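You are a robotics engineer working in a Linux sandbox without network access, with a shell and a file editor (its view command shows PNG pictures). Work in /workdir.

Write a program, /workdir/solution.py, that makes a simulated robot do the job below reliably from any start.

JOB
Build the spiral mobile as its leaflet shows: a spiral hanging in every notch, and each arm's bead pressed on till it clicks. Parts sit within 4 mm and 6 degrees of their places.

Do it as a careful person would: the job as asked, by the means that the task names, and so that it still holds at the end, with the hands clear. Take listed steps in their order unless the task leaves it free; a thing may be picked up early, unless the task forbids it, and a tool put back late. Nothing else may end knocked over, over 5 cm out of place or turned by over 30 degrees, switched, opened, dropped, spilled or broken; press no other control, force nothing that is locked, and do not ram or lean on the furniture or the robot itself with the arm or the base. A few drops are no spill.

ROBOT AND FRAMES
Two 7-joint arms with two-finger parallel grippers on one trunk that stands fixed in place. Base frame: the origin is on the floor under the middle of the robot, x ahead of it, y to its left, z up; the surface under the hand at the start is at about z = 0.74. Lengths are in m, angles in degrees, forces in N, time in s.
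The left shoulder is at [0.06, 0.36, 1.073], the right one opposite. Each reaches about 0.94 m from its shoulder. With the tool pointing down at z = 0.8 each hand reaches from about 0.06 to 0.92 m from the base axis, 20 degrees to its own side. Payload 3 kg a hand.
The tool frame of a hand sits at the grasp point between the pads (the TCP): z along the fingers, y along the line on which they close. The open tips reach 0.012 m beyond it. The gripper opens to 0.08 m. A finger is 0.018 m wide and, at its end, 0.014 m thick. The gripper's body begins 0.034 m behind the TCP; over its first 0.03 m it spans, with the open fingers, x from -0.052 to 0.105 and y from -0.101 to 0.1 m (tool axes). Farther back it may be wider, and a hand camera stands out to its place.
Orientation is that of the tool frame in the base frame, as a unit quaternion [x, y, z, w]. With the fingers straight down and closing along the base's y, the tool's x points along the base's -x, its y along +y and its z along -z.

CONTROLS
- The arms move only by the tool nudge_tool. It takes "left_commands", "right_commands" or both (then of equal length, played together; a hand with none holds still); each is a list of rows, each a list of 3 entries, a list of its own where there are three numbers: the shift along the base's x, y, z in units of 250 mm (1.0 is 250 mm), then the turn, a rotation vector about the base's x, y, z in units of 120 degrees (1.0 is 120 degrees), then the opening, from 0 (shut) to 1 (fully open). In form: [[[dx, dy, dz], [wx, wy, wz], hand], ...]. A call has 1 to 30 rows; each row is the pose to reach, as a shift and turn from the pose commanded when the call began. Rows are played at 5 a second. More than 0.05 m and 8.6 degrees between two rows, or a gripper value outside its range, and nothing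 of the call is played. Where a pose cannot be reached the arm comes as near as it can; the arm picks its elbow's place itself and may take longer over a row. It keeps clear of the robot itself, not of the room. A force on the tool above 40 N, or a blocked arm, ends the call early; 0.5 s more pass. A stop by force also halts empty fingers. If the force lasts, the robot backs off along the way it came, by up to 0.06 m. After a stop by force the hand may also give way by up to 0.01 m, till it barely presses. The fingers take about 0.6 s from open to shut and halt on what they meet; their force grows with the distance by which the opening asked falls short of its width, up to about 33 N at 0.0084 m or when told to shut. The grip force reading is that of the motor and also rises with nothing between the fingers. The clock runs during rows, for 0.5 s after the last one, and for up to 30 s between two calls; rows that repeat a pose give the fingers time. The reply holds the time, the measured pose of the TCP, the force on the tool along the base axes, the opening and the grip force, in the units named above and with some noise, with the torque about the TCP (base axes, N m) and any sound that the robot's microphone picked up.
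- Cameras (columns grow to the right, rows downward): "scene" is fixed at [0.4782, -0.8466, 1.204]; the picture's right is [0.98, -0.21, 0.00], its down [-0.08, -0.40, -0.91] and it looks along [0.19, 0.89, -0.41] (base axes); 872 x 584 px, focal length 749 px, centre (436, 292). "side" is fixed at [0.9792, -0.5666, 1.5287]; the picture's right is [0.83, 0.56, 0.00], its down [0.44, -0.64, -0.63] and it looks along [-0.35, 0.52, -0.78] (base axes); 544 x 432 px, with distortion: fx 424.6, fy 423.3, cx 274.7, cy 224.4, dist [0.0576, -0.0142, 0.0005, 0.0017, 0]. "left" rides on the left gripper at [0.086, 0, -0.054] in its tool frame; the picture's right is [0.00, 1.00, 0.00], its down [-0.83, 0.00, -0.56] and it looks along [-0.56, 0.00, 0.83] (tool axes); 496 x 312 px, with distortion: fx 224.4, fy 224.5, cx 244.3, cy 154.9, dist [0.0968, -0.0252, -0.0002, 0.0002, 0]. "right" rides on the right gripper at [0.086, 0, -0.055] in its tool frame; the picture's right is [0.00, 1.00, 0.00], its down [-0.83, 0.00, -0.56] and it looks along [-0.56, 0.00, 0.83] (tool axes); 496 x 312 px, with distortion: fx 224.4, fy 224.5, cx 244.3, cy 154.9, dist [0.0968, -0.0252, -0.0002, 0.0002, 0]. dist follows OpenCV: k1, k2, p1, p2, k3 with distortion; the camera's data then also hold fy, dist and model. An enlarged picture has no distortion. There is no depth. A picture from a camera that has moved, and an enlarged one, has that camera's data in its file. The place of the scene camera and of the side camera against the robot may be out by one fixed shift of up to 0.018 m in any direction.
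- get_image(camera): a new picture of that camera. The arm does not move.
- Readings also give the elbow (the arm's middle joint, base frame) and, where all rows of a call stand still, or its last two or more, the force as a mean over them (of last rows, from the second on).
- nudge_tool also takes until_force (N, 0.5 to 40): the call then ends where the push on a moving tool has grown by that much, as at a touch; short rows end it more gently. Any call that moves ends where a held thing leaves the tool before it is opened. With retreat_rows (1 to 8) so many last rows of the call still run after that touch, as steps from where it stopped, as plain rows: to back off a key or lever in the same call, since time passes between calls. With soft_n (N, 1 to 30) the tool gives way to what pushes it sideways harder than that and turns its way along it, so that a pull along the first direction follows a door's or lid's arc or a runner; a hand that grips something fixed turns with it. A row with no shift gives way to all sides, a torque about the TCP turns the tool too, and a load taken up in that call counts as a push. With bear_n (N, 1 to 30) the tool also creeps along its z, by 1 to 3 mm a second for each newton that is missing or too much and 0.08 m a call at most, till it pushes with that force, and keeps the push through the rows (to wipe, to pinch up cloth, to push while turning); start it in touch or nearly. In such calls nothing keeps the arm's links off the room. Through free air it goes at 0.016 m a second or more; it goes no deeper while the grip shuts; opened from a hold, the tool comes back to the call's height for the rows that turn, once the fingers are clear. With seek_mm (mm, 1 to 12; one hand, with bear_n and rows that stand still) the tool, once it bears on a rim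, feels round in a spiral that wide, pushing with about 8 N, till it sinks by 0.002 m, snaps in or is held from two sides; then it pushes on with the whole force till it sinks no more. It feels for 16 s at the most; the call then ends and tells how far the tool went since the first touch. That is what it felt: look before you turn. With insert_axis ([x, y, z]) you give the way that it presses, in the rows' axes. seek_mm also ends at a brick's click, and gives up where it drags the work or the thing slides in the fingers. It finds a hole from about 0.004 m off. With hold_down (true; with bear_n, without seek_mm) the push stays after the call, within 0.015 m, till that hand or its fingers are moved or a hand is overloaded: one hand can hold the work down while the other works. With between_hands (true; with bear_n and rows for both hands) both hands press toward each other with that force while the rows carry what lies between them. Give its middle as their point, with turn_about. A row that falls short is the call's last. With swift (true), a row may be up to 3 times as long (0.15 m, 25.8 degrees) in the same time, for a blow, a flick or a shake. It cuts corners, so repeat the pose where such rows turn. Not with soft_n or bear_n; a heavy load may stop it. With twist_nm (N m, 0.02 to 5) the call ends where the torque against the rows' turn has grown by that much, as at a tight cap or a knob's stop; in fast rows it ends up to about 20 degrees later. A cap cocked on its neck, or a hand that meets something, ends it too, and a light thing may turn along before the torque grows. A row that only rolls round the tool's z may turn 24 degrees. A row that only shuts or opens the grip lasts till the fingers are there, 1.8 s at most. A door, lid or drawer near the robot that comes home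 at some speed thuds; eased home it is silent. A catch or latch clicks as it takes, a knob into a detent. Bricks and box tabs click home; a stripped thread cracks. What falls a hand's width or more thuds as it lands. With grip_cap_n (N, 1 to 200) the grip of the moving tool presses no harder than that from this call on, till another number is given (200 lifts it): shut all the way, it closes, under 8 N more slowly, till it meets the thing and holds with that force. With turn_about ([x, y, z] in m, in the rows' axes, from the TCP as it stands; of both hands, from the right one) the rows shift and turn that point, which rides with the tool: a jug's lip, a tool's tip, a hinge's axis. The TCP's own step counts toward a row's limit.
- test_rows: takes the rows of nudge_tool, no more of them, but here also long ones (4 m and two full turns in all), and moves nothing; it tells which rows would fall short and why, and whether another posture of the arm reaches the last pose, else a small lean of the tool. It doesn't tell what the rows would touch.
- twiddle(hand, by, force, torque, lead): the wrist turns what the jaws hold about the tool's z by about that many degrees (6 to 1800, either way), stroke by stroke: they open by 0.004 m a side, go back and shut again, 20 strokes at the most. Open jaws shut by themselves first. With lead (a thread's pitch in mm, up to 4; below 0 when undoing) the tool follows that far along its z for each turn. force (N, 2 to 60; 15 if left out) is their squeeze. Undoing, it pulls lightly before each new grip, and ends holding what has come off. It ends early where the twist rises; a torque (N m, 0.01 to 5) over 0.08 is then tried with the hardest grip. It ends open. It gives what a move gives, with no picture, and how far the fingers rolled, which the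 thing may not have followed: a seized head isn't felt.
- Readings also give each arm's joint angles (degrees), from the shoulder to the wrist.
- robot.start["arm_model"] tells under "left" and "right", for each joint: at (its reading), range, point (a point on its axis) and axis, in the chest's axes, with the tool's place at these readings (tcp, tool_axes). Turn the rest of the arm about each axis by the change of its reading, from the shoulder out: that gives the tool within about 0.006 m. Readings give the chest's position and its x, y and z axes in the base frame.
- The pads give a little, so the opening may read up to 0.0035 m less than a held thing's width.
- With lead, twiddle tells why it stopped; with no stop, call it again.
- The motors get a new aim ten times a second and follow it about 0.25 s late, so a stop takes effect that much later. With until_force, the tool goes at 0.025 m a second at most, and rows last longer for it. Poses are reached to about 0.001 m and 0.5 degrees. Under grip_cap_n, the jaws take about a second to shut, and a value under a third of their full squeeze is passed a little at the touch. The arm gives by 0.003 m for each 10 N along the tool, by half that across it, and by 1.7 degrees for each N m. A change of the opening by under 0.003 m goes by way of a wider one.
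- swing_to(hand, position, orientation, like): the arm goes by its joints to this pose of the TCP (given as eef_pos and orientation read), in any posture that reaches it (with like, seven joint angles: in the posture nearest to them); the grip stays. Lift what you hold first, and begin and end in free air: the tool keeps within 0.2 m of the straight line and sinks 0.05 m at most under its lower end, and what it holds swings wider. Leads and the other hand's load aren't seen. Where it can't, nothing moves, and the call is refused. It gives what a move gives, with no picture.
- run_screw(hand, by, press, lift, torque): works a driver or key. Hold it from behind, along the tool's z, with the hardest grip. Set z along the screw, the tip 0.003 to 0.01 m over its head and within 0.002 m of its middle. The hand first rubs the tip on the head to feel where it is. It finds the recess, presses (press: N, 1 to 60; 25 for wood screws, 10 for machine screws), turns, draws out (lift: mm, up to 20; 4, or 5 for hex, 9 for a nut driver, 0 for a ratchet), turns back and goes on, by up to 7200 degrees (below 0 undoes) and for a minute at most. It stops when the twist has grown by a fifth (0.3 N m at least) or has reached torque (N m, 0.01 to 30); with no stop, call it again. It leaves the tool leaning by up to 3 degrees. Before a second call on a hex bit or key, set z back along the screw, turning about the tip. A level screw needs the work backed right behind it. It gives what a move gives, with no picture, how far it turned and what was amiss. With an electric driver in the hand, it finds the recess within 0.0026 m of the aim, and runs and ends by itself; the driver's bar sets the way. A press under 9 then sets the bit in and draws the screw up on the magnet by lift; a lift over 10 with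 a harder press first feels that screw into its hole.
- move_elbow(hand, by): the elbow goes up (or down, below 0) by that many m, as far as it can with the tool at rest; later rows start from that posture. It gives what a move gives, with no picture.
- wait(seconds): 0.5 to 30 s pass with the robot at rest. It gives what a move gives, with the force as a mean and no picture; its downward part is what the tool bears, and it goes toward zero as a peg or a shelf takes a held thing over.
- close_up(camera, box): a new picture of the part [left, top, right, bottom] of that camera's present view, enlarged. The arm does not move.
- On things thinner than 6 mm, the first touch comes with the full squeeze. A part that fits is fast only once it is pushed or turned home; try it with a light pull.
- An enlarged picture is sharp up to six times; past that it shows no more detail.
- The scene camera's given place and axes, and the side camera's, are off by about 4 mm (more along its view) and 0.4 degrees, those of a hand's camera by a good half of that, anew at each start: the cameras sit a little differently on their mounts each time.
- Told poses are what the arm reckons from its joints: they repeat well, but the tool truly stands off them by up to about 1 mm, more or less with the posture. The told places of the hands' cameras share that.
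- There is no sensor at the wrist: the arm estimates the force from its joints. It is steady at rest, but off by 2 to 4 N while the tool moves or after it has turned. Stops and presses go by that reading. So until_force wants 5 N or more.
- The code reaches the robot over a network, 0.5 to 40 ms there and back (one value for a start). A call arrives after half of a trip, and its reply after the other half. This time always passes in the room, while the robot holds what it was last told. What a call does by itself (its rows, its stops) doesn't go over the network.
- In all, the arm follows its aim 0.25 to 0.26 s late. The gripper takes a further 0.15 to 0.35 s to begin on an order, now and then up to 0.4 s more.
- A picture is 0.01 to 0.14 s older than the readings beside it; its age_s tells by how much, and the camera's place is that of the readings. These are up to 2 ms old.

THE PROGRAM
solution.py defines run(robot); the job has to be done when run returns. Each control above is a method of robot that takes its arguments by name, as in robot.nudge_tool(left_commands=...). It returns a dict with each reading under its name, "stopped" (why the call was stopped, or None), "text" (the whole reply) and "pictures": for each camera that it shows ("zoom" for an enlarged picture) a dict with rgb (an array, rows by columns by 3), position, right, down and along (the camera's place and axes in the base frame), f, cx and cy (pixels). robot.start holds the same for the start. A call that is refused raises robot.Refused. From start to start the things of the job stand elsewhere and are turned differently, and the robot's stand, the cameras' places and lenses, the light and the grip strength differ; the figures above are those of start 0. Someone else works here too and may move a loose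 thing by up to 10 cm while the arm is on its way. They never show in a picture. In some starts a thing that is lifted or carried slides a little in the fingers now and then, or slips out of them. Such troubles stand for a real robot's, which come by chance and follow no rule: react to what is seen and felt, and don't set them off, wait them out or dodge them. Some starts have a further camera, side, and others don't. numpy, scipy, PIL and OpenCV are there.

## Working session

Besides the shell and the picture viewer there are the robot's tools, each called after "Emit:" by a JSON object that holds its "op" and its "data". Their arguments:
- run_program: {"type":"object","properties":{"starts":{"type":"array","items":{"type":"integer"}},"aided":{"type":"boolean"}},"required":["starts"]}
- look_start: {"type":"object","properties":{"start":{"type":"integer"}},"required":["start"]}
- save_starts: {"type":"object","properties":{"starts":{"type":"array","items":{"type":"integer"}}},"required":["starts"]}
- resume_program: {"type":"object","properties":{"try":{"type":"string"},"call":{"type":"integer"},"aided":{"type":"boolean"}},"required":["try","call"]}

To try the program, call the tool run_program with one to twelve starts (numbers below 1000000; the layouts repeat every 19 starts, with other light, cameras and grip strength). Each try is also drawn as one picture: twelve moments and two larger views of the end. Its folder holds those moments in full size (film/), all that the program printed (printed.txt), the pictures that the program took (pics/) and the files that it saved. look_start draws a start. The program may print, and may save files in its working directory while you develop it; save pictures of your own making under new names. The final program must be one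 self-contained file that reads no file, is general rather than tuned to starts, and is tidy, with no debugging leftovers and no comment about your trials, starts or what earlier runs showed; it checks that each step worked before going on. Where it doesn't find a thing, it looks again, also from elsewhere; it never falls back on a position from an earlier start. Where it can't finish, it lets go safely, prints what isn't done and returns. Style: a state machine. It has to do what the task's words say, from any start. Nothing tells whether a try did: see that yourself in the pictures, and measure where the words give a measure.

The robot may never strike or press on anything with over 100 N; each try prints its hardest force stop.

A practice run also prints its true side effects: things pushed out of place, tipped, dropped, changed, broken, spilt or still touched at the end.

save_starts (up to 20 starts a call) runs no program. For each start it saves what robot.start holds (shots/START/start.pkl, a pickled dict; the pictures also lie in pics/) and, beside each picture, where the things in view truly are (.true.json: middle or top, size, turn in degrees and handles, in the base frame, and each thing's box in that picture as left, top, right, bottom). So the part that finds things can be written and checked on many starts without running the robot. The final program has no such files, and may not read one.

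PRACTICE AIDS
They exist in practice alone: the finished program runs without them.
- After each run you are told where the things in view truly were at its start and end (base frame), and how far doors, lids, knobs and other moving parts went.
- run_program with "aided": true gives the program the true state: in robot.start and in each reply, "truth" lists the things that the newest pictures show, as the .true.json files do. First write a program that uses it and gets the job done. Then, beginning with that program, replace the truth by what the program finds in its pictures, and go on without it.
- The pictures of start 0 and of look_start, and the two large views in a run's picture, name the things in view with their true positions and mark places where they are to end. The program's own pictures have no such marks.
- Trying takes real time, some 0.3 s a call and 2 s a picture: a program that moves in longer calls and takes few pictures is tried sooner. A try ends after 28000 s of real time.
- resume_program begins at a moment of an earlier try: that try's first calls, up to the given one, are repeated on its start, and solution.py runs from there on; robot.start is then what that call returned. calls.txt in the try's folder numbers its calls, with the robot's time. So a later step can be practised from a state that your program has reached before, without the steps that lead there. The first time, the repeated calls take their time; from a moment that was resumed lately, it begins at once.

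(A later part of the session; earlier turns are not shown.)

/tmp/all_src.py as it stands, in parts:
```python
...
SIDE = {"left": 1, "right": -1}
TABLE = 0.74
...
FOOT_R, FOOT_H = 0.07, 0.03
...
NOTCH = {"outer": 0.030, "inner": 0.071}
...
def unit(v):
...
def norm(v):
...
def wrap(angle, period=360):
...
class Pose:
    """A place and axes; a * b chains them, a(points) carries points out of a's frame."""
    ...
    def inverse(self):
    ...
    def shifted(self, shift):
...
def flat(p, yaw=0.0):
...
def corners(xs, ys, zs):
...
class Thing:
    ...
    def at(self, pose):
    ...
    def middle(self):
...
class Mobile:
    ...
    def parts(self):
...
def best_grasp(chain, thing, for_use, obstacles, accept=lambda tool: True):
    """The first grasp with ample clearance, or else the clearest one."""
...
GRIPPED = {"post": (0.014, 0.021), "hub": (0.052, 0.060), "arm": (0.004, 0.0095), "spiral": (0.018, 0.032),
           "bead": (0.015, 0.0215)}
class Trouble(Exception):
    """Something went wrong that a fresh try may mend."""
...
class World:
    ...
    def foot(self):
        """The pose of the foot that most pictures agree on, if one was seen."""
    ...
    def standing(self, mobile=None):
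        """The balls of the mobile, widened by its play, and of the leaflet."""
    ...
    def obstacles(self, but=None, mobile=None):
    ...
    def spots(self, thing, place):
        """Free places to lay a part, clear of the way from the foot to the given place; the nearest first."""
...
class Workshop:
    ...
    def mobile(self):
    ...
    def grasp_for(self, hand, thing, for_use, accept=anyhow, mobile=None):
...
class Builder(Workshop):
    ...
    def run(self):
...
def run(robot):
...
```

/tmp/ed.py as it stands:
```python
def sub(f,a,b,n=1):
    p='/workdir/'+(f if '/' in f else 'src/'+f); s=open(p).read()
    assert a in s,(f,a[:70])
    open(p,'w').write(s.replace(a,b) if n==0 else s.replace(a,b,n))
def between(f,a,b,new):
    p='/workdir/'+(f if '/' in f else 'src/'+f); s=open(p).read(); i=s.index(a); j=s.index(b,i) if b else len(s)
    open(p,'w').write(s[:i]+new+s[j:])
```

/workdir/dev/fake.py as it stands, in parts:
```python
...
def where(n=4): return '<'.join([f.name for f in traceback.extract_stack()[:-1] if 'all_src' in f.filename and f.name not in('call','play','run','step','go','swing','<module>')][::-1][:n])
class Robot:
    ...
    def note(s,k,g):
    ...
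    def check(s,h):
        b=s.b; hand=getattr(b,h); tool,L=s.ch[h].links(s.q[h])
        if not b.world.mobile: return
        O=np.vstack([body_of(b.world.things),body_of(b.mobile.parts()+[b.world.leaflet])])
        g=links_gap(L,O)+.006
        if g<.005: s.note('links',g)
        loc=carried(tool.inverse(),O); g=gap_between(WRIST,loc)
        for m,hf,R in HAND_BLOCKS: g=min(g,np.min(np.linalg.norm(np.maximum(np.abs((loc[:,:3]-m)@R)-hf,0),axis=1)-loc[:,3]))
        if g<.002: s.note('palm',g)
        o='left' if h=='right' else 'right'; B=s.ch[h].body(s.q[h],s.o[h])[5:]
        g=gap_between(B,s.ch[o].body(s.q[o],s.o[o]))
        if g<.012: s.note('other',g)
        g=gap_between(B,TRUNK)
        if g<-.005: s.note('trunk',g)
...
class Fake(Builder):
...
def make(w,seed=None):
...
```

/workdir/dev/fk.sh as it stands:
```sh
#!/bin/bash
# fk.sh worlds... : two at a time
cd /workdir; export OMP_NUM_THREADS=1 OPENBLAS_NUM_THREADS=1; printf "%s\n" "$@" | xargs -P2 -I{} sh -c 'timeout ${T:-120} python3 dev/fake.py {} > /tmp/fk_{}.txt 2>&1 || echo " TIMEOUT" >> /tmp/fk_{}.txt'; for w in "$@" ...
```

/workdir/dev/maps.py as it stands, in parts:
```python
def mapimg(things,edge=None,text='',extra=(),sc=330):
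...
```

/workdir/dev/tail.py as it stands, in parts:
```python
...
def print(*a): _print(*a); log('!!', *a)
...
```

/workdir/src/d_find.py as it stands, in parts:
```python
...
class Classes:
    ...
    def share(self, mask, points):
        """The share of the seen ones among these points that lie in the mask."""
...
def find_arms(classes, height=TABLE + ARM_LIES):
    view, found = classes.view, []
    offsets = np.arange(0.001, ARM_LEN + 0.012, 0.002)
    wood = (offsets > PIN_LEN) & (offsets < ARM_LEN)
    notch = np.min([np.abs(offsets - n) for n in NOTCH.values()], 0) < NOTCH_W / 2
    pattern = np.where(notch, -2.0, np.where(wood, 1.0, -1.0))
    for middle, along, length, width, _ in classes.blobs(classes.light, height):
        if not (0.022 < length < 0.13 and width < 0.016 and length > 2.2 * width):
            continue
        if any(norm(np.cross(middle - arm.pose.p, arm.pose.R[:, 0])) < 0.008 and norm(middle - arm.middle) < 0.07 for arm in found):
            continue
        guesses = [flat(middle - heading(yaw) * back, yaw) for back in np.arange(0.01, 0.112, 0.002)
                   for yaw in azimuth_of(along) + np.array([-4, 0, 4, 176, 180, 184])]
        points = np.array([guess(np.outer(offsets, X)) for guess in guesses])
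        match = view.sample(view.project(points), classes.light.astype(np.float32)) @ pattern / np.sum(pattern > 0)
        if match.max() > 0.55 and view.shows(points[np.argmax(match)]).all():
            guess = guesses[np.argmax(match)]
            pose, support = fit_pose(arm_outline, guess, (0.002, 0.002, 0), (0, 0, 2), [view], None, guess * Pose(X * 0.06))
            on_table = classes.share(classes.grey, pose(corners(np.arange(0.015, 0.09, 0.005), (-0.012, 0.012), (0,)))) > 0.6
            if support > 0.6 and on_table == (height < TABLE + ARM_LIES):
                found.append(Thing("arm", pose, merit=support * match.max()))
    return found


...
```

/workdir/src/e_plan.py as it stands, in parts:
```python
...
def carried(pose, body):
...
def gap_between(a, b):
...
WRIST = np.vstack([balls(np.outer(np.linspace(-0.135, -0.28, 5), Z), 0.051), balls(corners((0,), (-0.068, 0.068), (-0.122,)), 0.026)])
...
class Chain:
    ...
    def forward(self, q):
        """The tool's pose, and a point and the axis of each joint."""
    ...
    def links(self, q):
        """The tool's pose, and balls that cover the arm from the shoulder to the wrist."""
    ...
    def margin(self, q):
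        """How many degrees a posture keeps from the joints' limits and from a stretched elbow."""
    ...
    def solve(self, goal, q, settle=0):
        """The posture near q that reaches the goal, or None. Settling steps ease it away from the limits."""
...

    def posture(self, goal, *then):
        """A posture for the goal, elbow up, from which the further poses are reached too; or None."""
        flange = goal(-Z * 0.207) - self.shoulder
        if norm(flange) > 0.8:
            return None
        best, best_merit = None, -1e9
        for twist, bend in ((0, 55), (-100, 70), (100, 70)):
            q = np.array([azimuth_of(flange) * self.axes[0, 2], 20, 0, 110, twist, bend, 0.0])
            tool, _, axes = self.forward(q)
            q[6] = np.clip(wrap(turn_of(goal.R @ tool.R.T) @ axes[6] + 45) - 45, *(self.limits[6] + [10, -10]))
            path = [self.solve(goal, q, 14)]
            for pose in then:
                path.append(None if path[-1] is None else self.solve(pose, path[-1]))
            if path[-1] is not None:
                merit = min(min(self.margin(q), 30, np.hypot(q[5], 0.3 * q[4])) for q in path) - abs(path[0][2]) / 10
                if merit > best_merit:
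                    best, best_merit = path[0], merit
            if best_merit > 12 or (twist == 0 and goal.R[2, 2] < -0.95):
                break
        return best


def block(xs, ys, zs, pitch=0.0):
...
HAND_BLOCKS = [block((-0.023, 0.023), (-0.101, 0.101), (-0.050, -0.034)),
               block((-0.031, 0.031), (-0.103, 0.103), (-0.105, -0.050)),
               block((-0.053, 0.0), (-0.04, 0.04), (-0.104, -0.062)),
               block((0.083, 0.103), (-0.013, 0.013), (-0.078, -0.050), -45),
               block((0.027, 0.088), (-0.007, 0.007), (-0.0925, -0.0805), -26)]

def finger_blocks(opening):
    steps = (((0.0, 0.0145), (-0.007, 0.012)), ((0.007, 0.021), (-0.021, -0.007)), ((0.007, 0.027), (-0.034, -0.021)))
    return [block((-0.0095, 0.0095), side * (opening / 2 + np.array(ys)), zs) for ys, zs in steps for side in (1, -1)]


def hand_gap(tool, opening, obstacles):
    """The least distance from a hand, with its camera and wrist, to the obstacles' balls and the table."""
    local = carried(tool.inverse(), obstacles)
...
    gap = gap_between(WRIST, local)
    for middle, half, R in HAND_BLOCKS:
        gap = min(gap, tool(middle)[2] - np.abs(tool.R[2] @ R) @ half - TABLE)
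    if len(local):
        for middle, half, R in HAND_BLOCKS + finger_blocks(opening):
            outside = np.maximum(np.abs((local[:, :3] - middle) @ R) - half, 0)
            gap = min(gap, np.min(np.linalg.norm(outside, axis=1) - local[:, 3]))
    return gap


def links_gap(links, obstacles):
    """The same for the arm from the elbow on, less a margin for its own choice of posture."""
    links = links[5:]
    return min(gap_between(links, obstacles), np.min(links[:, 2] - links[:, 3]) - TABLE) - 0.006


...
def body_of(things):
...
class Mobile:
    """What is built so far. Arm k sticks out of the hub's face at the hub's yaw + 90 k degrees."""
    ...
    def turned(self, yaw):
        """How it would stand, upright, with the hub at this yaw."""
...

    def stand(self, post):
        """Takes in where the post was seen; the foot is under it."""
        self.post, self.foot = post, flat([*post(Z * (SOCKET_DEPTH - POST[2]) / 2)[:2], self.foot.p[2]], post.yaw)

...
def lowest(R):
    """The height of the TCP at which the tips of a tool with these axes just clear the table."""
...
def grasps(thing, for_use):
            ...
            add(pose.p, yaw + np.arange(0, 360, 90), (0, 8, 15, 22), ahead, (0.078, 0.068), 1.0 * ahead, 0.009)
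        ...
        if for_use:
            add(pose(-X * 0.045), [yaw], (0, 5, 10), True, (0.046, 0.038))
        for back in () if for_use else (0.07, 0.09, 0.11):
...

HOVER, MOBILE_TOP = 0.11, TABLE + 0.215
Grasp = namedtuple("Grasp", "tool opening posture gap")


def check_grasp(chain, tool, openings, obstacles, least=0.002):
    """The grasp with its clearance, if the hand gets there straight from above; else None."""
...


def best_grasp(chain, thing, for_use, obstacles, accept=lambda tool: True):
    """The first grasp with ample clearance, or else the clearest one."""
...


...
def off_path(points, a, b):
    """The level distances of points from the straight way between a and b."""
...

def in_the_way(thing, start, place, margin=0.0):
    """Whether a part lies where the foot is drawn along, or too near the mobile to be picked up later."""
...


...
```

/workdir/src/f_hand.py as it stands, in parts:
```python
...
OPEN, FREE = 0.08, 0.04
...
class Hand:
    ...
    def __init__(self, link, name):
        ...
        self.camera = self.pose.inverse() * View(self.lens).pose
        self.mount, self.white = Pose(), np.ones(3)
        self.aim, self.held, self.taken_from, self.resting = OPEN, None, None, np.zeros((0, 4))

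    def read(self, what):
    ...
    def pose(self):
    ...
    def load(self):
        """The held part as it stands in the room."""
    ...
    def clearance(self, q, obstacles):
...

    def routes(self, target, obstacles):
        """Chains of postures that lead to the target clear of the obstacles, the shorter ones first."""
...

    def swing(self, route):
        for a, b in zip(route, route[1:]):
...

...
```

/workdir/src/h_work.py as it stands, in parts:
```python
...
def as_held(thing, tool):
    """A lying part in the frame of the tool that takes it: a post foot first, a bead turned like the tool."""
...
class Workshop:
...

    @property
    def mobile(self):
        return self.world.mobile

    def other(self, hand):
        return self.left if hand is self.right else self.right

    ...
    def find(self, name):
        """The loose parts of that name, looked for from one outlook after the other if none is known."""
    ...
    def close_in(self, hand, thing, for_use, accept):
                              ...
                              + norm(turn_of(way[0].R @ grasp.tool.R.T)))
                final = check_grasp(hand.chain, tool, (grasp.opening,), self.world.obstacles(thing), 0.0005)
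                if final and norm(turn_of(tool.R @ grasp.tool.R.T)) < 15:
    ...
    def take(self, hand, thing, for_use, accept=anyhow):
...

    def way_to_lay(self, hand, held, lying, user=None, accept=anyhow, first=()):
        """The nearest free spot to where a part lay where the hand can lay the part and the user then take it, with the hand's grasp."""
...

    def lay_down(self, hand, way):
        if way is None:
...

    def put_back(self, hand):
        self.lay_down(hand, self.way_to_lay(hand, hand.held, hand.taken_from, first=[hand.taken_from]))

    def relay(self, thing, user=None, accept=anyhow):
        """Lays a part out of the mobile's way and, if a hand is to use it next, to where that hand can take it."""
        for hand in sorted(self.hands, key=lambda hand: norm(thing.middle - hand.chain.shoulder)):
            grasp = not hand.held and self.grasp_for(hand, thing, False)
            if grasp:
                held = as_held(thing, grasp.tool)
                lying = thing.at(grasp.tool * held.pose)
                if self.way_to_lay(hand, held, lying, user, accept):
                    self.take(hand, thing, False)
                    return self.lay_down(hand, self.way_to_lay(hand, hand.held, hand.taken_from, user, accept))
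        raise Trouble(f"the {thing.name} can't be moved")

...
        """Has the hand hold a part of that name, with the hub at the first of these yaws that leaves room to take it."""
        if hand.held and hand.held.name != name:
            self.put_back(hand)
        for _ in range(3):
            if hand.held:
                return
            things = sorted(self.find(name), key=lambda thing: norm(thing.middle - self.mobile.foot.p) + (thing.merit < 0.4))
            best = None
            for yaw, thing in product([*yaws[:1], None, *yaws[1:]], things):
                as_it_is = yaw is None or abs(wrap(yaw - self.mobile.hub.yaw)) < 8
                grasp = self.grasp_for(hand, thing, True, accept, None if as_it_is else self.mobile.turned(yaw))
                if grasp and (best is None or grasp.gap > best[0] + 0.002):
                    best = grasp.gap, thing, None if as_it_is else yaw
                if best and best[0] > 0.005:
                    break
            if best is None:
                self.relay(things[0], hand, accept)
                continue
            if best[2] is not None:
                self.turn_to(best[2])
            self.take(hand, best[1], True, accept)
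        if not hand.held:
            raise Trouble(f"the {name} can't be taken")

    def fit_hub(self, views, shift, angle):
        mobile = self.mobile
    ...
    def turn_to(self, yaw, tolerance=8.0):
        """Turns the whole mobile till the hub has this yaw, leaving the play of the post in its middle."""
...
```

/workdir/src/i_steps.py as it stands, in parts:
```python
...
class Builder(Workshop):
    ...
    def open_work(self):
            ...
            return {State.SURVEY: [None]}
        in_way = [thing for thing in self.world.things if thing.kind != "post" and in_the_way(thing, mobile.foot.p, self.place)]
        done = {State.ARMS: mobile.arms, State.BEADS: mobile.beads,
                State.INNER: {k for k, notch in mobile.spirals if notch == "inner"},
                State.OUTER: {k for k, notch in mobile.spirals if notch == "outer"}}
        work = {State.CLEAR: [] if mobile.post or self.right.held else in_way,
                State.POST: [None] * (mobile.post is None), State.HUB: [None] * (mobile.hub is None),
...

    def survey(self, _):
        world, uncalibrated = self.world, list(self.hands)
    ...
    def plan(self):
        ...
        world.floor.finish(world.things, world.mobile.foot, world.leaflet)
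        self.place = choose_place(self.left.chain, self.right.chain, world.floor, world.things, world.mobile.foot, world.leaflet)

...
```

View /tmp/m.png

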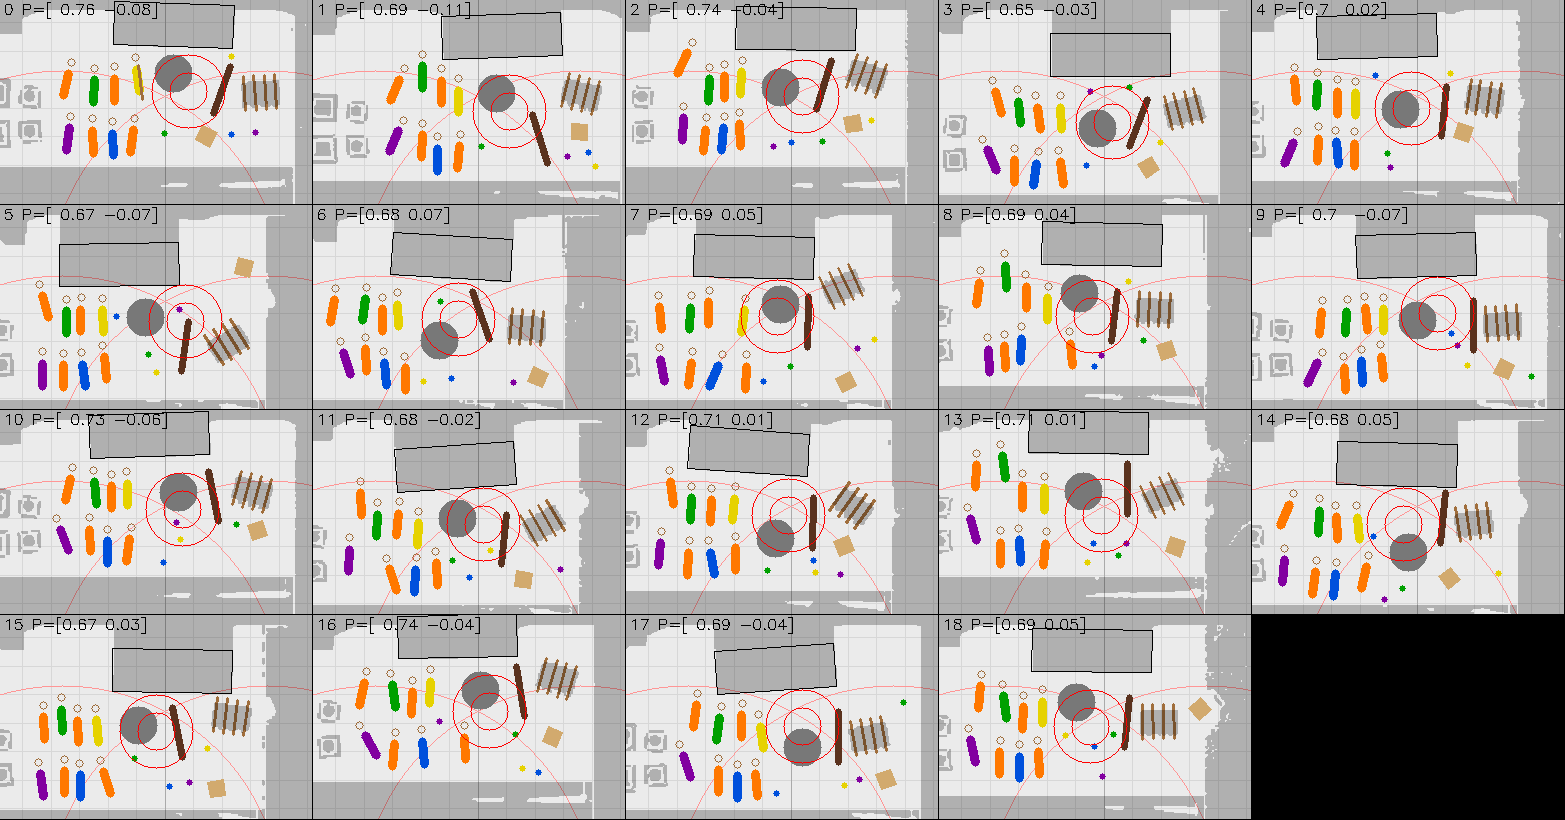

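```bash
cd /workdir && python3 - <<'E'
exec(open('/workdir/dev/ed.py').read())
sub('e_plan.py','''    def posture(self, goal, *then):''','''    def swung(self, q):
        """This posture, and then those for the same tool pose with the elbow ever further out."""
        goal = self.forward(q)[0]
        for _ in range(6):
            yield q
            tool, points, axes = self.forward(q)
            free = np.linalg.svd(np.vstack([np.cross(axes, tool.p - points).T, axes.T]))[2][-1]
            out = np.cross(Z, goal.p - self.shoulder) * self.shoulder[1]
            q = self.solve(goal, q + 15 * free * np.sign((self.forward(q + free)[1][3] - points[3]) @ out))
            if q is None:
                return

    def posture(self, goal, *then):''')
between('e_plan.py','def check_grasp','def best_grasp','''def check_grasp(chain, tool, openings, obstacles, least=0.002, posture=None):
    """The grasp with its clearance, if the hand gets there straight from above, in the given posture or any; else None."""
    gaps = [hand_gap(tool, opening, obstacles) for opening in openings]
    opening = openings[0] if gaps[0] > min(0.005, max(gaps) - 0.001) else openings[-1]
    gap, hover = gaps[openings.index(opening)], tool.shifted(Z * HOVER)
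    for height in np.arange(0.02, 0.22, 0.02):
        if gap < least:
            return None
        gap = min(gap, hand_gap(tool.shifted(Z * height), opening, obstacles))
    first = chain.posture(hover, tool) if posture is None else chain.solve(hover, posture)
    if first is None or gap < least:
        return None
    best, best_gap = None, least
    for q in chain.swung(first) if posture is None else [first]:
        low = chain.solve(tool, q)
        if low is None or best_gap > 0.02:
            break
        arm_gap = min(links_gap(chain.links(between)[1], obstacles) for between in np.linspace(low, q, 3))
        if arm_gap > best_gap:
            best, best_gap = q, arm_gap
    return None if best is None else Grasp(tool, opening, best, min(gap, best_gap))


''')
between('e_plan.py','def in_the_way','','''def room_to_take(thing, places):
    """How far these places are from the hand and wrist that take a part, beyond what the mobile needs there."""
    grip, side, needed = {"spiral": (-0.045, 1, 0.175), "arm": (0.05, -1, 0.155), "bead": (0, 1, 0.165), "hub": (0, -1, 0.125)}[thing.kind]
    grip = thing.pose(X * grip)
    return off_path(places, grip, grip + 0.09 * unit([0.06, 0.36 * side, grip[2]] - grip)) - needed


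def in_the_way(thing, start, place, margin=0.0):
    """Whether a part lies where the foot is drawn along, or too near the mobile to be picked up later."""
    body = body_of([thing])
    return np.min(off_path(body, start, place) - body[:, 3]) < FOOT_R + 0.008 + margin or room_to_take(thing, place)[0] < margin


def choose_place(chain, floor, things, foot, leaflet):
    """Where the mobile is best built: in reach, over the table, and clear of the parts that are still to be picked."""
    places = corners(np.arange(0.57, 0.78, 0.01), np.arange(-0.22, 0.16, 0.01), (foot.p[2],))
    places = places[np.linalg.norm((places - chain.shoulder)[:, :2], axis=1) < 0.735]
    room = floor.room(np.linspace(foot.p, places, 12))
    cost = 3 * np.linalg.norm(places - foot.p, axis=1)
    cost += 100 * ((room.min(0) < np.minimum(FOOT_R + 0.005, room[0] - 0.003)) | (room[-1] < FOOT_R + 0.015))
    cost += 4 * np.mean([floor.room(places - X * back) < 0.01 for back in np.arange(0.12, 0.2, 0.01)], 0)
    if leaflet:
        cost += 100 * np.maximum(0, 0.14 + leaflet.pose.inverse()(places)[:, 0])
    for thing in things:
        if thing.kind != "post":
            moving = {"bead": 0.4, "hub": 0.7, "spiral": 3.0, "arm": 20.0}[thing.kind]
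            cramped = {"spiral": 1 - room_to_take(thing, places) / 0.06, "arm": 1 - room_to_take(thing, places) / 0.03}.get(thing.kind, 0)
            cost += np.where([in_the_way(thing, foot.p, place) for place in places], moving, 1.5 * np.maximum(cramped, 0) ** 2)
    return places[np.argmin(cost)]

''')
sub('e_plan.py','HOVER, MOBILE_TOP = 0.11, TABLE + 0.215\n','HOVER = 0.11\n')
sub('i_steps.py','choose_place(self.left.chain, self.right.chain, ','choose_place(self.right.chain, ')
sub('h_work.py','self.world.obstacles(thing), 0.0005)','self.world.obstacles(thing), 0.0005, hand.read("joint angles"))')
sub('d_find.py','''            if support > 0.6 and on_table ==''','''            beside = pose(corners(np.arange(0.015, 0.11, 0.005), (-0.008, 0.008), (0,)))
            if any(classes.share(mask, beside) > 0.2 for mask in classes.colour.values()):
                continue
            if support > 0.6 and on_table ==''')
between('f_hand.py','    def routes(','    def swing(','''    def detours(self, start, target):
        """Chains of postures from start to target: straight, then raised or swung out, then at random."""
        yield [start, target]
        outward = SIDE[self.name] * self.chain.axes[0, 2]
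        for lift, aside in ((10, 0), (20, 0), (10, 15), (32, 0), (22, 25), (0, 25), (35, 40)):
            for stops in ((0.5,), (0.12, 0.88)):
                detour = np.array([aside * outward, -lift, 0, 0, 0, 0, 0])
                yield [start, *(start + (target - start) * stop + detour for stop in stops), target]
        for spread in np.linspace(8, 30, 150):
            stops = np.sort(self.random.random(self.random.integers(1, 3)))
            yield [start, *(start + (target - start) * stop + self.random.normal(0, spread, 7) for stop in stops), target]

    def routes(self, target, obstacles):
        """Those of the detours that keep well clear of the obstacles, and after them the narrower ones."""
        start, narrow = self.read("joint angles"), []
        ends = [(self.chain.forward(q)[0].p, self.clearance(q, obstacles)) for q in (start, target)]
        needed = min([0.012] + [end_gap - 0.002 for _, end_gap in ends])
        for route in self.detours(start, target):
            if any(self.chain.margin(q) < 6 for q in route[1:-1]):
                continue
            slack = 1.0
            for q in np.vstack([np.linspace(a, b, 2 + int(np.max(np.abs(b - a) * [3, 3, 2, 3, 1.5, 1.5, 1]) / 7))
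                                for a, b in zip(route, route[1:])]):
                gap, place = self.clearance(q, obstacles), self.chain.forward(q)[0].p
                wanted = min([0.8 * FREE] + [end_gap - 0.006 + 0.2 * norm(place - end) for end, end_gap in ends])
                slack = min(slack, gap - wanted)
                if gap < min(needed, wanted):
                    break
            else:
                if slack >= 0:
                    yield route
                else:
                    narrow.append((slack, route))
        yield from (route for _, route in sorted(narrow, key=lambda found: -found[0]))

''')
sub('f_hand.py','''        self.mount, self.white = Pose(), np.ones(3)
''','''        self.mount, self.white, self.random = Pose(), np.ones(3), np.random.default_rng(0)
''')
import pickle
d=pickle.load(open('/workdir/dev/worlds/0.pkl','rb')); print([(t[1],t[4]) for t in d['things'] if t[0]=='arm' and t[1][1]>0]); d['things']=[t for t in d['things'] if not(t[0]=='arm' and t[1][1]>0)]; pickle.dump(d,open('/workdir/dev/worlds/0.pkl','wb'))
E
T=100 C=330 dev/fk.sh 0 1 2 3 4 5 6 7 8 9
```

```text
[(array([0.73069907, 0.07962683, 0.76      ]), np.float64(0.28658055175295727))]
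== 0 OK   P=[ 0.74 -0.1 ] t=1077 carry=391 cpu=34 turns=12 relays=yeb,yes,yeb,pub
== 1 OK   P=[ 0.69 -0.13] t=1077 carry=387 cpu=39 turns=13 relays=ors,yeb,blb
== 2 6x the inner spirals: the orange spiral can't be moved. | 1x Not done: the inner spirals; the outer spirals; the beads; standing the mobile upright.   P=[ 0.72 -0.04] t=379 carry=128 cpu=14 turns=5 relays=grb,blb,ors,ors,ors,ors,ors,ors
== 3 6x the beads: the purple bead can't be moved. | 1x Not done: the beads; standing the mobile upright.   P=[ 0.67 -0.05] t=954 carry=359 cpu=35 turns=12 relays=pub,grb,pub,pub,pub,pub,pub,pub
== 4 OK   P=[0.67 0.  ] t=1086 carry=388 cpu=47 turns=13 relays=yeb,pus,yeb,blb
   ! palm -2 set_post
   ! palm -2 grip<view_post<set_hub
== 5 6x the inner spirals: the orange spiral can't be moved. | 1x Not done: the inner spirals; the outer spirals; the beads; standing the mobile upright.   P=[ 0.65 -0.02] t=433 carry=149 cpu=18 turns=5 relays=grb,pub,ors,ors,ors,ors,ors,ors
== 6 OK   P=[0.64 0.07] t=1033 carry=381 cpu=33 turns=13 relays=grb,ors
== 7 OK   P=[ 0.61 -0.01] t=1017 carry=379 cpu=35 turns=12 relays=grb,yeb
== 8 OK   P=[0.65 0.04] t=1145 carry=422 cpu=39 turns=13 relays=yeb,ors,grb,blb,pub,yes,yeb
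== 9 OK   P=[ 0.65 -0.07] t=1047 carry=400 cpu=39 turns=12 relays=blb,pub,pus,grb
```

```bash
cd /workdir; cat > dev/why.py <<'E'
import sys; W_=sys.argv[1]; sys.argv=['x']
exec(open('/workdir/dev/fake.py').read().split("if __name__=='__main__'")[0])
r,b=make(W_)
_relay=Fake.relay
class Stop(Exception): pass
def relay(s,thing,*a,**k):
    try: return _relay(s,thing,*a,**k)
    except Trouble as e:
        print(e,thing.middle,round(thing.pose.yaw),'P',s.place,'hub',s.mobile.hub and round(s.mobile.hub.yaw))
        for hand in s.hands:
            g=s.grasp_for(hand,thing,False); g0=best_grasp(hand.chain,thing,False,np.zeros((0,4))); g1=best_grasp(hand.chain,thing,True,np.zeros((0,4)))
            print(hand.name,'grasp',g and (g.tool.p,round(g.tool.yaw),g.tool.R[2].round(2),round(g.gap,4)),'free',bool(g0),'free use',bool(g1))
        sp=s.world.spots(thing,s.place); print('spots',len(sp),[(t.middle[:2].round(2).tolist(),round(t.pose.yaw)) for t in sp[:6]])
        w=s.world; cv2.imwrite(f'/tmp/why{W_}.png',mapimg(w.things+s.mobile.parts()+[w.leaflet],None,W_,[(t.middle,.004,(0,0,255)) for t in sp],sc=450))
        raise Stop
Fake.relay=relay
try: b.run()
except Stop: pass
E
(python3 dev/why.py 2 > /tmp/a.txt &) ; python3 dev/why.py 5; python3 dev/why.py 3; cat /tmp/a.txt; python3 -c "
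import cv2,numpy as np
cv2.imwrite('/tmp/m.png',np.hstack([cv2.imread(f'/tmp/why{s}.png') for s in(2,5,3)]))"
```

```text
the orange spiral can't be moved [0.6981 0.2963 0.754 ] -1 P [ 0.65 -0.02  0.77] hub 0
left grasp None free True free use True
right grasp None free False free use False
spots 250 [([0.7, 0.28], -1), ([0.68, 0.28], -1), ([0.7, 0.42], -1), ([0.72, 0.42], -1), ([0.74, 0.42], -1), ([0.76, 0.42], -1)]
the purple bead can't be moved [0.78  0.1   0.747] -180 P [ 0.67 -0.05  0.77] hub -180
left grasp None free True free use True
right grasp None free True free use False
spots 462 [([0.78, 0.1], -180), ([0.78, 0.12], -180), ([0.76, 0.12], -180), ([0.78, 0.14], -180), ([0.74, 0.12], -180), ([0.76, 0.14], -180)]
the orange spiral can't be moved [0.7982 0.2343 0.754 ] 0 P [ 0.72 -0.04  0.77] hub -90
left grasp None free True free use True
right grasp None free False free use False
spots 117 [([0.64, 0.16], 0), ([0.64, 0.14], 0), ([0.62, 0.16], 0), ([0.62, 0.32], 0), ([0.62, 0.14], 0), ([0.6, 0.3], 0)]Traceback (most recent call last):
  File "/workdir/dev/why.py", line 7, in relay
    try: return _relay(s,thing,*a,**k)
                ~~~~~~^^^^^^^^^^^^^^^^
  File "<string>", line 77, in relay
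  File "/tmp/all_src.py", line 1498, in relay
    raise Trouble(f"the {thing.name} can't be moved")
Trouble: the orange spiral can't be moved

During handling of the above exception, another exception occurred:

Traceback (most recent call last):
  File "/workdir/dev/why.py", line 17, in <module>
    try: b.run()
         ~~~~~^^
  File "/tmp/all_src.py", line 1981, in run
    steps[state](left[0])
    ~~~~~~~~~~~~^^^^^^^^^
  File "/tmp/all_src.py", line 1929, in hang_inner
    self.hang(k, "inner", "orange spiral")
    ~~~~~~~~~^^^^^^^^^^^^^^^^^^^^^^^^^^^^^
  File "/tmp/all_src.py", line 1902, in hang
    self.fetch(hand, name, station_yaws(k))
    ~~~~~~~~~~^^^^^^^^^^^^^^^^^^^^^^^^^^^^^
  File "/tmp/all_src.py", line 1517, in fetch
    self.relay(things[0], hand, accept)
    ~~~~~~~~~~^^^^^^^^^^^^^^^^^^^^^^^^^
  File "/workdir/dev/why.py", line 14, in relay
    w=s.world; cv2.imwrite(f'/tmp/why{W_}.png',mapimg(w.things+s.mobile.parts()+[w.leaflet],None,W_,[(t.middle,.004,(0,0,255)) for t in sp],sc=450))
                                               ~~~~~~^^^^^^^^^^^^^^^^^^^^^^^^^^^^^^^^^^^^^^^^^^^^^^^^^^^^^^^^^^^^^^^^^^^^^^^^^^^^^^^^^^^^^^^^^^^^^^
  File "<string>", line 14, in mapimg
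KeyError: None
Traceback (most recent call last):
  File "/workdir/dev/why.py", line 7, in relay
    try: return _relay(s,thing,*a,**k)
                ~~~~~~^^^^^^^^^^^^^^^^
  File "<string>", line 77, in relay
  File "/tmp/all_src.py", line 1498, in relay
    raise Trouble(f"the {thing.name} can't be moved")
Trouble: the orange spiral can't be moved

During handling of the above exception, another exception occurred:

Traceback (most recent call last):
  File "/workdir/dev/why.py", line 17, in <module>
    try: b.run()
         ~~~~~^^
  File "/tmp/all_src.py", line 1981, in run
    steps[state](left[0])
    ~~~~~~~~~~~~^^^^^^^^^
  File "/tmp/all_src.py", line 1929, in hang_inner
    self.hang(k, "inner", "orange spiral")
    ~~~~~~~~~^^^^^^^^^^^^^^^^^^^^^^^^^^^^^
  File "/tmp/all_src.py", line 1902, in hang
    self.fetch(hand, name, station_yaws(k))
    ~~~~~~~~~~^^^^^^^^^^^^^^^^^^^^^^^^^^^^^
  File "/tmp/all_src.py", line 1517, in fetch
    self.relay(things[0], hand, accept)
    ~~~~~~~~~~^^^^^^^^^^^^^^^^^^^^^^^^^
  File "/workdir/dev/why.py", line 14, in relay
    w=s.world; cv2.imwrite(f'/tmp/why{W_}.png',mapimg(w.things+s.mobile.parts()+[w.leaflet],None,W_,[(t.middle,.004,(0,0,255)) for t in sp],sc=450))
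                                               ~~~~~~^^^^^^^^^^^^^^^^^^^^^^^^^^^^^^^^^^^^^^^^^^^^^^^^^^^^^^^^^^^^^^^^^^^^^^^^^^^^^^^^^^^^^^^^^^^^^^
  File "<string>", line 14, in mapimg
KeyError: None
Traceback (most recent call last):
  File "/workdir/dev/why.py", line 7, in relay
    try: return _relay(s,thing,*a,**k)
                ~~~~~~^^^^^^^^^^^^^^^^
  File "<string>", line 77, in relay
  File "/tmp/all_src.py", line 1498, in relay
    raise Trouble(f"the {thing.name} can't be moved")
Trouble: the purple bead can't be moved

During handling of the above exception, another exception occurred:

Traceback (most recent call last):
  File "/workdir/dev/why.py", line 17, in <module>
    try: b.run()
         ~~~~~^^
  File "/tmp/all_src.py", line 1981, in run
    steps[state](left[0])
    ~~~~~~~~~~~~^^^^^^^^^
  File "/tmp/all_src.py", line 1936, in press_bead
    self.fetch(hand, f"{COLOURS[k]} bead", station_yaws(k))
    ~~~~~~~~~~^^^^^^^^^^^^^^^^^^^^^^^^^^^^^^^^^^^^^^^^^^^^^
  File "/tmp/all_src.py", line 1517, in fetch
    self.relay(things[0], hand, accept)
    ~~~~~~~~~~^^^^^^^^^^^^^^^^^^^^^^^^^
  File "/workdir/dev/why.py", line 14, in relay
    w=s.world; cv2.imwrite(f'/tmp/why{W_}.png',mapimg(w.things+s.mobile.parts()+[w.leaflet],None,W_,[(t.middle,.004,(0,0,255)) for t in sp],sc=450))
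                                               ~~~~~~^^^^^^^^^^^^^^^^^^^^^^^^^^^^^^^^^^^^^^^^^^^^^^^^^^^^^^^^^^^^^^^^^^^^^^^^^^^^^^^^^^^^^^^^^^^^^^
  File "<string>", line 14, in mapimg
KeyError: None
[ WARN:0@0.010] global loadsave.cpp:275 findDecoder imread_('/tmp/why2.png'): can't open/read file: check file path/integrity
[ WARN:0@0.010] global loadsave.cpp:275 findDecoder imread_('/tmp/why5.png'): can't open/read file: check file path/integrity
[ WARN:0@0.010] global loadsave.cpp:275 findDecoder imread_('/tmp/why3.png'): can't open/read file: check file path/integrity
Traceback (most recent call last):
  File "<string>", line 3, in <module>
    cv2.imwrite('/tmp/m.png',np.hstack([cv2.imread(f'/tmp/why{s}.png') for s in(2,5,3)]))
    ~~~~~~~~~~~^^^^^^^^^^^^^^^^^^^^^^^^^^^^^^^^^^^^^^^^^^^^^^^^^^^^^^^^^^^^^^^^^^^^^^^^^^
cv2.error: OpenCV(4.12.0) :-1: error: (-5:Bad argument) in function 'imwrite'
> Overload resolution failed:
>  - img data type = object is not supported
>  - Expected Ptr<cv::UMat> for argument 'img'
```

View /tmp/m.png

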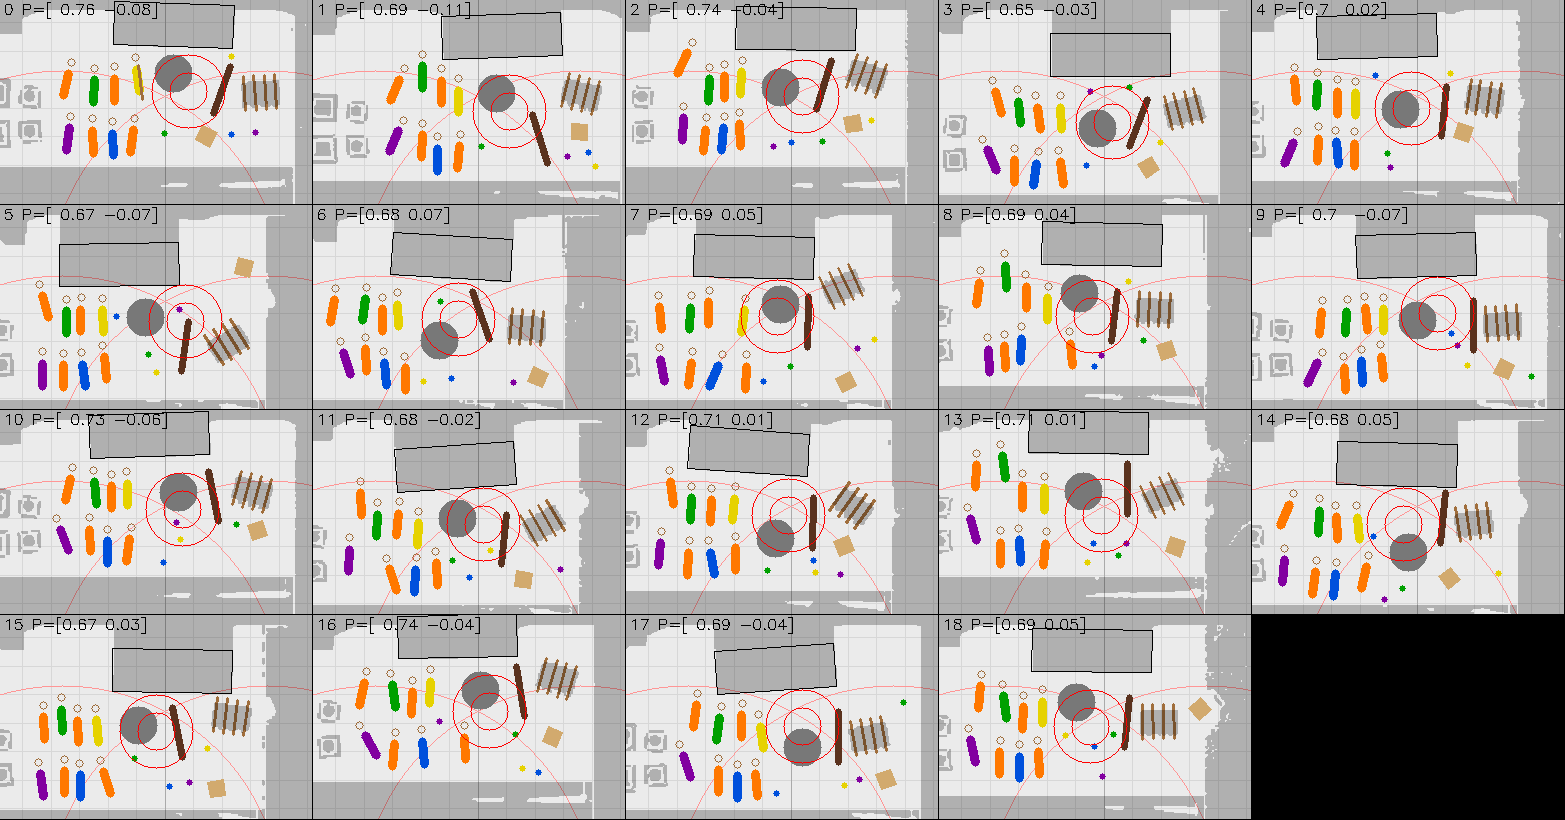

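```bash
cd /workdir && python3 - <<'E'
exec(open('/workdir/dev/ed.py').read())
between('e_plan.py','def finger_blocks','def hand_gap','''def finger_blocks(opening):
    steps = [((0.0, 0.0145), (-0.008, 0.012))] + [((0.007, 0.0185 + 0.003 * k), (-0.0145 - 0.0065 * k, -0.008)) for k in range(1)]
    steps += [((0.007, 0.0185 + 0.003 * k), (-0.0145 - 0.0065 * k, -0.008 - 0.0065 * k)) for k in range(1, 4)]
    return [block((-0.0095, 0.0095), side * (opening / 2 + np.array(ys)), zs) for ys, zs in steps for side in (1, -1)]


''')
between('e_plan.py','def finger_blocks','def links_gap','''FINGER = np.array([[0.0, 0.0145, -0.008, 0.012], [0.007, 0.0175, -0.013, -0.008], [0.007, 0.0205, -0.02, -0.013],
                   [0.007, 0.0235, -0.027, -0.02], [0.007, 0.027, -0.034, -0.027]])


def hand_gap(tool, opening, obstacles):
    """The least distance from a hand, with its camera and wrist, to the obstacles' balls and the table."""
    gap = min(tool(middle)[2] - np.abs(tool.R[2] @ R) @ half for middle, half, R in HAND_BLOCKS) - TABLE
    local = carried(tool.inverse(), obstacles)
    local = local[np.linalg.norm(local[:, :3] + Z * 0.14, axis=1) - local[:, 3] < 0.25]
    if not len(local):
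        return min(gap, 0.1)
    for middle, half, R in HAND_BLOCKS:
        outside = np.maximum(np.abs((local[:, :3] - middle) @ R) - half, 0)
        gap = min(gap, np.min(np.linalg.norm(outside, axis=1) - local[:, 3]))
    x, y, z = np.abs(local[:, :1]), np.abs(local[:, 1:2]) - opening / 2, local[:, 2:3]
    outside = np.sqrt(np.maximum(x - 0.0095, 0) ** 2 + (y - np.clip(y, *FINGER.T[:2])) ** 2 + (z - np.clip(z, *FINGER.T[2:])) ** 2)
    return min(gap, np.min(outside - local[:, 3:]), gap_between(WRIST, local))


''')
sub('e_plan.py','(0.046, 0.038)','(0.046, 0.04, 0.035)',0)
sub('e_plan.py','''    opening = openings[0] if gaps[0] > min(0.005, max(gaps) - 0.001) else openings[-1]
    gap, hover = gaps[openings.index(opening)], tool.shifted(Z * HOVER)
''','''    opening, gap = next(way for way in zip(openings, gaps) if way[1] > min(0.004, max(gaps) - 0.001))
    hover = tool.shifted(Z * HOVER)
''')
sub('e_plan.py','''    def stand(self, post):''','''    def when_due(self, kind, place, yaw):
        """How it will stand at that place when it is the turn of a part of this kind."""
        mobile = Mobile(flat(place)).turned(yaw)
        if kind in ("spiral", "bead"):
            mobile.arms, mobile.spirals = set(range(4)), set(product(range(4), NOTCH))
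        if kind == "hub":
            mobile.hub = None
        return self if kind == "post" else mobile

    def stand(self, post):''')
between('h_work.py','    def way_to_lay(','    def lay_down(','''    def user_of(self, thing):
        return self.left if thing.kind in ("spiral", "bead") else self.right

    def usable(self, thing, accept=anyhow):
        """Whether the hand that builds a part in will be able to take it where it lies, when its turn comes."""
        hand = self.user_of(thing)
        if norm((thing.middle - hand.chain.shoulder)[:2]) > 0.8:
            return False
        grasp = self.grasp_for(hand, thing, True, accept, self.mobile.when_due(thing.kind, self.site, 0))
        return bool(grasp) and grasp.gap > 0.006

    def movable(self, thing, accept=anyhow):
        """Whether the mobile will let any hand at a part, when its turn comes."""
        for yaw, hand in product((0, 45), self.hands):
            obstacles = self.world.standing(self.mobile.when_due(thing.kind, self.site, yaw))
            grasp = best_grasp(hand.chain, thing, False, obstacles)
            if grasp and grasp.gap > 0.006:
                return True
        return False

    def way_to_lay(self, hand, held, lying, suits, accept=anyhow, first=()):
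        """The nearest free spot to where a part lay that suits and where the hand can lay it, with the hand's grasp."""
        others = np.vstack([self.world.obstacles(lying), self.other(hand).resting + [0, 0, 0, FREE]])
        tried = []
        for spot in [*first, *self.world.spots(lying, self.site)]:
            if any(norm(spot.pose.p - old.pose.p) + norm(spot.middle - old.middle) < 0.05 + len(tried) / 2000 for old in tried):
                continue
            tried.append(spot)
            for spin in (0, 45, -45, 90, -90, 135, -135, 180) if held.kind == "bead" else (0,):
                tool = spot.pose * flat((0, 0, 0), spin) * held.pose.inverse()
                tool.p[2] = max(tool.p[2], lowest(tool.R))
                grasp = check_grasp(hand.chain, tool, (GRIPPED[held.kind][1] + 0.014,), others, 0.006)
                if grasp:
                    if suits(spot, accept):
                        return spot, grasp
                    break
        return None

''')
between('h_work.py','    def put_back(','    def fit_hub(','''    def put_back(self, hand):
        self.lay_down(hand, self.way_to_lay(hand, hand.held, hand.taken_from, self.movable, first=[hand.taken_from]))

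    def best_take(self, hands, things, for_use, accept, yaws):
        """The hand and the part with most room, at the first of the hub's yaws (None: as it is) that leaves enough."""
        best, best_gap = None, -1
        for yaw, hand, thing in product(yaws, hands, things):
            yaw = None if yaw is None or abs(wrap(yaw - self.mobile.hub.yaw)) < 8 else yaw
            grasp = self.grasp_for(hand, thing, for_use, accept, None if yaw is None else self.mobile.turned(yaw))
            if grasp and grasp.gap > best_gap + 0.002:
                best, best_gap = (hand, thing, yaw, grasp), grasp.gap
            if best_gap > 0.005:
                break
        return best

    def relay(self, thing, accept=anyhow):
        """Lays a part to where it can be built in from, or else merely out of the mobile's way."""
        yaws = [None] + ([self.mobile.hub.yaw + aside for aside in (45, -22, 22)] if self.mobile.arms else [])
        hands = sorted(self.hands, key=lambda hand: norm(thing.middle - hand.chain.shoulder))
        for suits, hand in product((self.usable, self.movable), hands):
            way = not hand.held and self.best_take([hand], [thing], False, anyhow, yaws)
            if way and (suits == self.usable or not self.mobile.post):
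                _, _, yaw, grasp = way
                held = as_held(thing, grasp.tool)
                if self.way_to_lay(hand, held, thing.at(grasp.tool * held.pose), suits, accept):
                    if yaw is not None:
                        self.turn_to(yaw)
                    self.take(hand, thing, False)
                    way = self.way_to_lay(hand, hand.held, hand.taken_from, suits, accept)
                    return self.lay_down(hand, way) if way else self.put_back(hand)
        raise Trouble(f"the {thing.name} can't be moved")

    def fetch(self, hand, name, yaws=(), accept=anyhow):
        """Has the hand hold a part of that name, with the hub at the first of these yaws that leaves room to take it."""
        if hand.held and hand.held.name != name:
            self.put_back(hand)
        for attempt in range(3):
            if hand.held:
                return
            things = sorted(self.find(name), key=lambda thing: norm(thing.middle - self.mobile.foot.p) + (thing.merit < 0.4))
            way = self.best_take([hand], things, True, accept, [*yaws[:1], None, *yaws[1:]])
            if way is None:
                self.relay(things[attempt % len(things)], accept)
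                continue
            _, thing, yaw, _ = way
            if yaw is not None:
                self.turn_to(yaw)
            self.take(hand, thing, True, accept)
        if not hand.held:
            raise Trouble(f"the {name} can't be taken")

''')
sub('h_work.py','''    def other(self, hand):''','''    @property
    def site(self):
        """Where the mobile stands, or is to stand."""
        return self.mobile.foot.p if self.mobile.post else self.place

    def other(self, hand):''')
sub('i_steps.py','''        in_way = [thing for thing in self.world.things if thing.kind != "post" and in_the_way(thing, mobile.foot.p, self.place)]
''','')
sub('i_steps.py','State.CLEAR: [] if mobile.post or self.right.held else in_way,','State.CLEAR: [] if mobile.post or self.right.held else self.in_the_way(),')
sub('i_steps.py','''    def survey(self, _):''','''    def in_the_way(self):
        return [thing for thing in self.world.things if thing.kind != "post"
                and (in_the_way(thing, self.mobile.foot.p, self.place) or not self.movable(thing))]

    def survey(self, _):''')
s=open('/workdir/dev/fake.py').read()
s=s.replace("        if g<.002: s.note('palm',g)","        if g<.002: s.note('palm-'+min(b.world.things+b.mobile.parts()+[b.world.leaflet],key=lambda t:hand_gap(tool,.2,body_of([t]))).kind,g)")
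open('/workdir/dev/fake.py','w').write(s)
s=open('/workdir/dev/why.py').read()
s=s.replace("w.things+s.mobile.parts()+[w.leaflet]","w.things+[t for t in s.mobile.parts() if t.kind in('foot','arm')]+[w.leaflet]")
open('/workdir/dev/why.py','w').write(s)
E
T=150 C=300 dev/fk.sh 2 3 4 5 10 11 12 13 14 15 16 17 18
```

```text
== 2 OK   P=[ 0.72 -0.04] t=1070 carry=387 cpu=36 turns=13 relays=grb,blb,ors,yeb
== 3 OK   P=[ 0.67 -0.05] t=1019 carry=386 cpu=31 turns=13 relays=pub,grb
== 4 OK   P=[0.67 0.  ] t=1030 carry=375 cpu=41 turns=13 relays=blb,yeb,pus
   ! palm-hub -2 set_post
   ! palm-hub -2 grip<view_post<set_hub
== 5 OK   P=[ 0.65 -0.02] t=1003 carry=364 cpu=30 turns=12 relays=grb,pub
== 10 OK   P=[ 0.73 -0.06] t=1027 carry=375 cpu=35 turns=12 relays=yeb,pub,grb
== 11 OK   P=[ 0.67 -0.01] t=1032 carry=397 cpu=32 turns=13 relays=grb,yeb
== 12 OK   P=[0.7 0. ] t=975 carry=393 cpu=29 turns=12 relays=
== 13 OK   P=[0.7 0. ] t=1069 carry=384 cpu=35 turns=13 relays=blb,grb,pub,ors,grs
== 14 OK   P=[0.62 0.02] t=1036 carry=402 cpu=38 turns=14 relays=blb
== 15 OK   P=[0.67 0.03] t=1014 carry=395 cpu=31 turns=13 relays=grb
== 16 OK   P=[ 0.72 -0.04] t=1042 carry=399 cpu=28 turns=15 relays=ors,grb
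== 17 OK   P=[ 0.61 -0.06] t=1005 carry=376 cpu=35 turns=13 relays=grb
== 18 OK   P=[0.68 0.03] t=1032 carry=387 cpu=24 turns=13 relays=yeb,blb,grb
```

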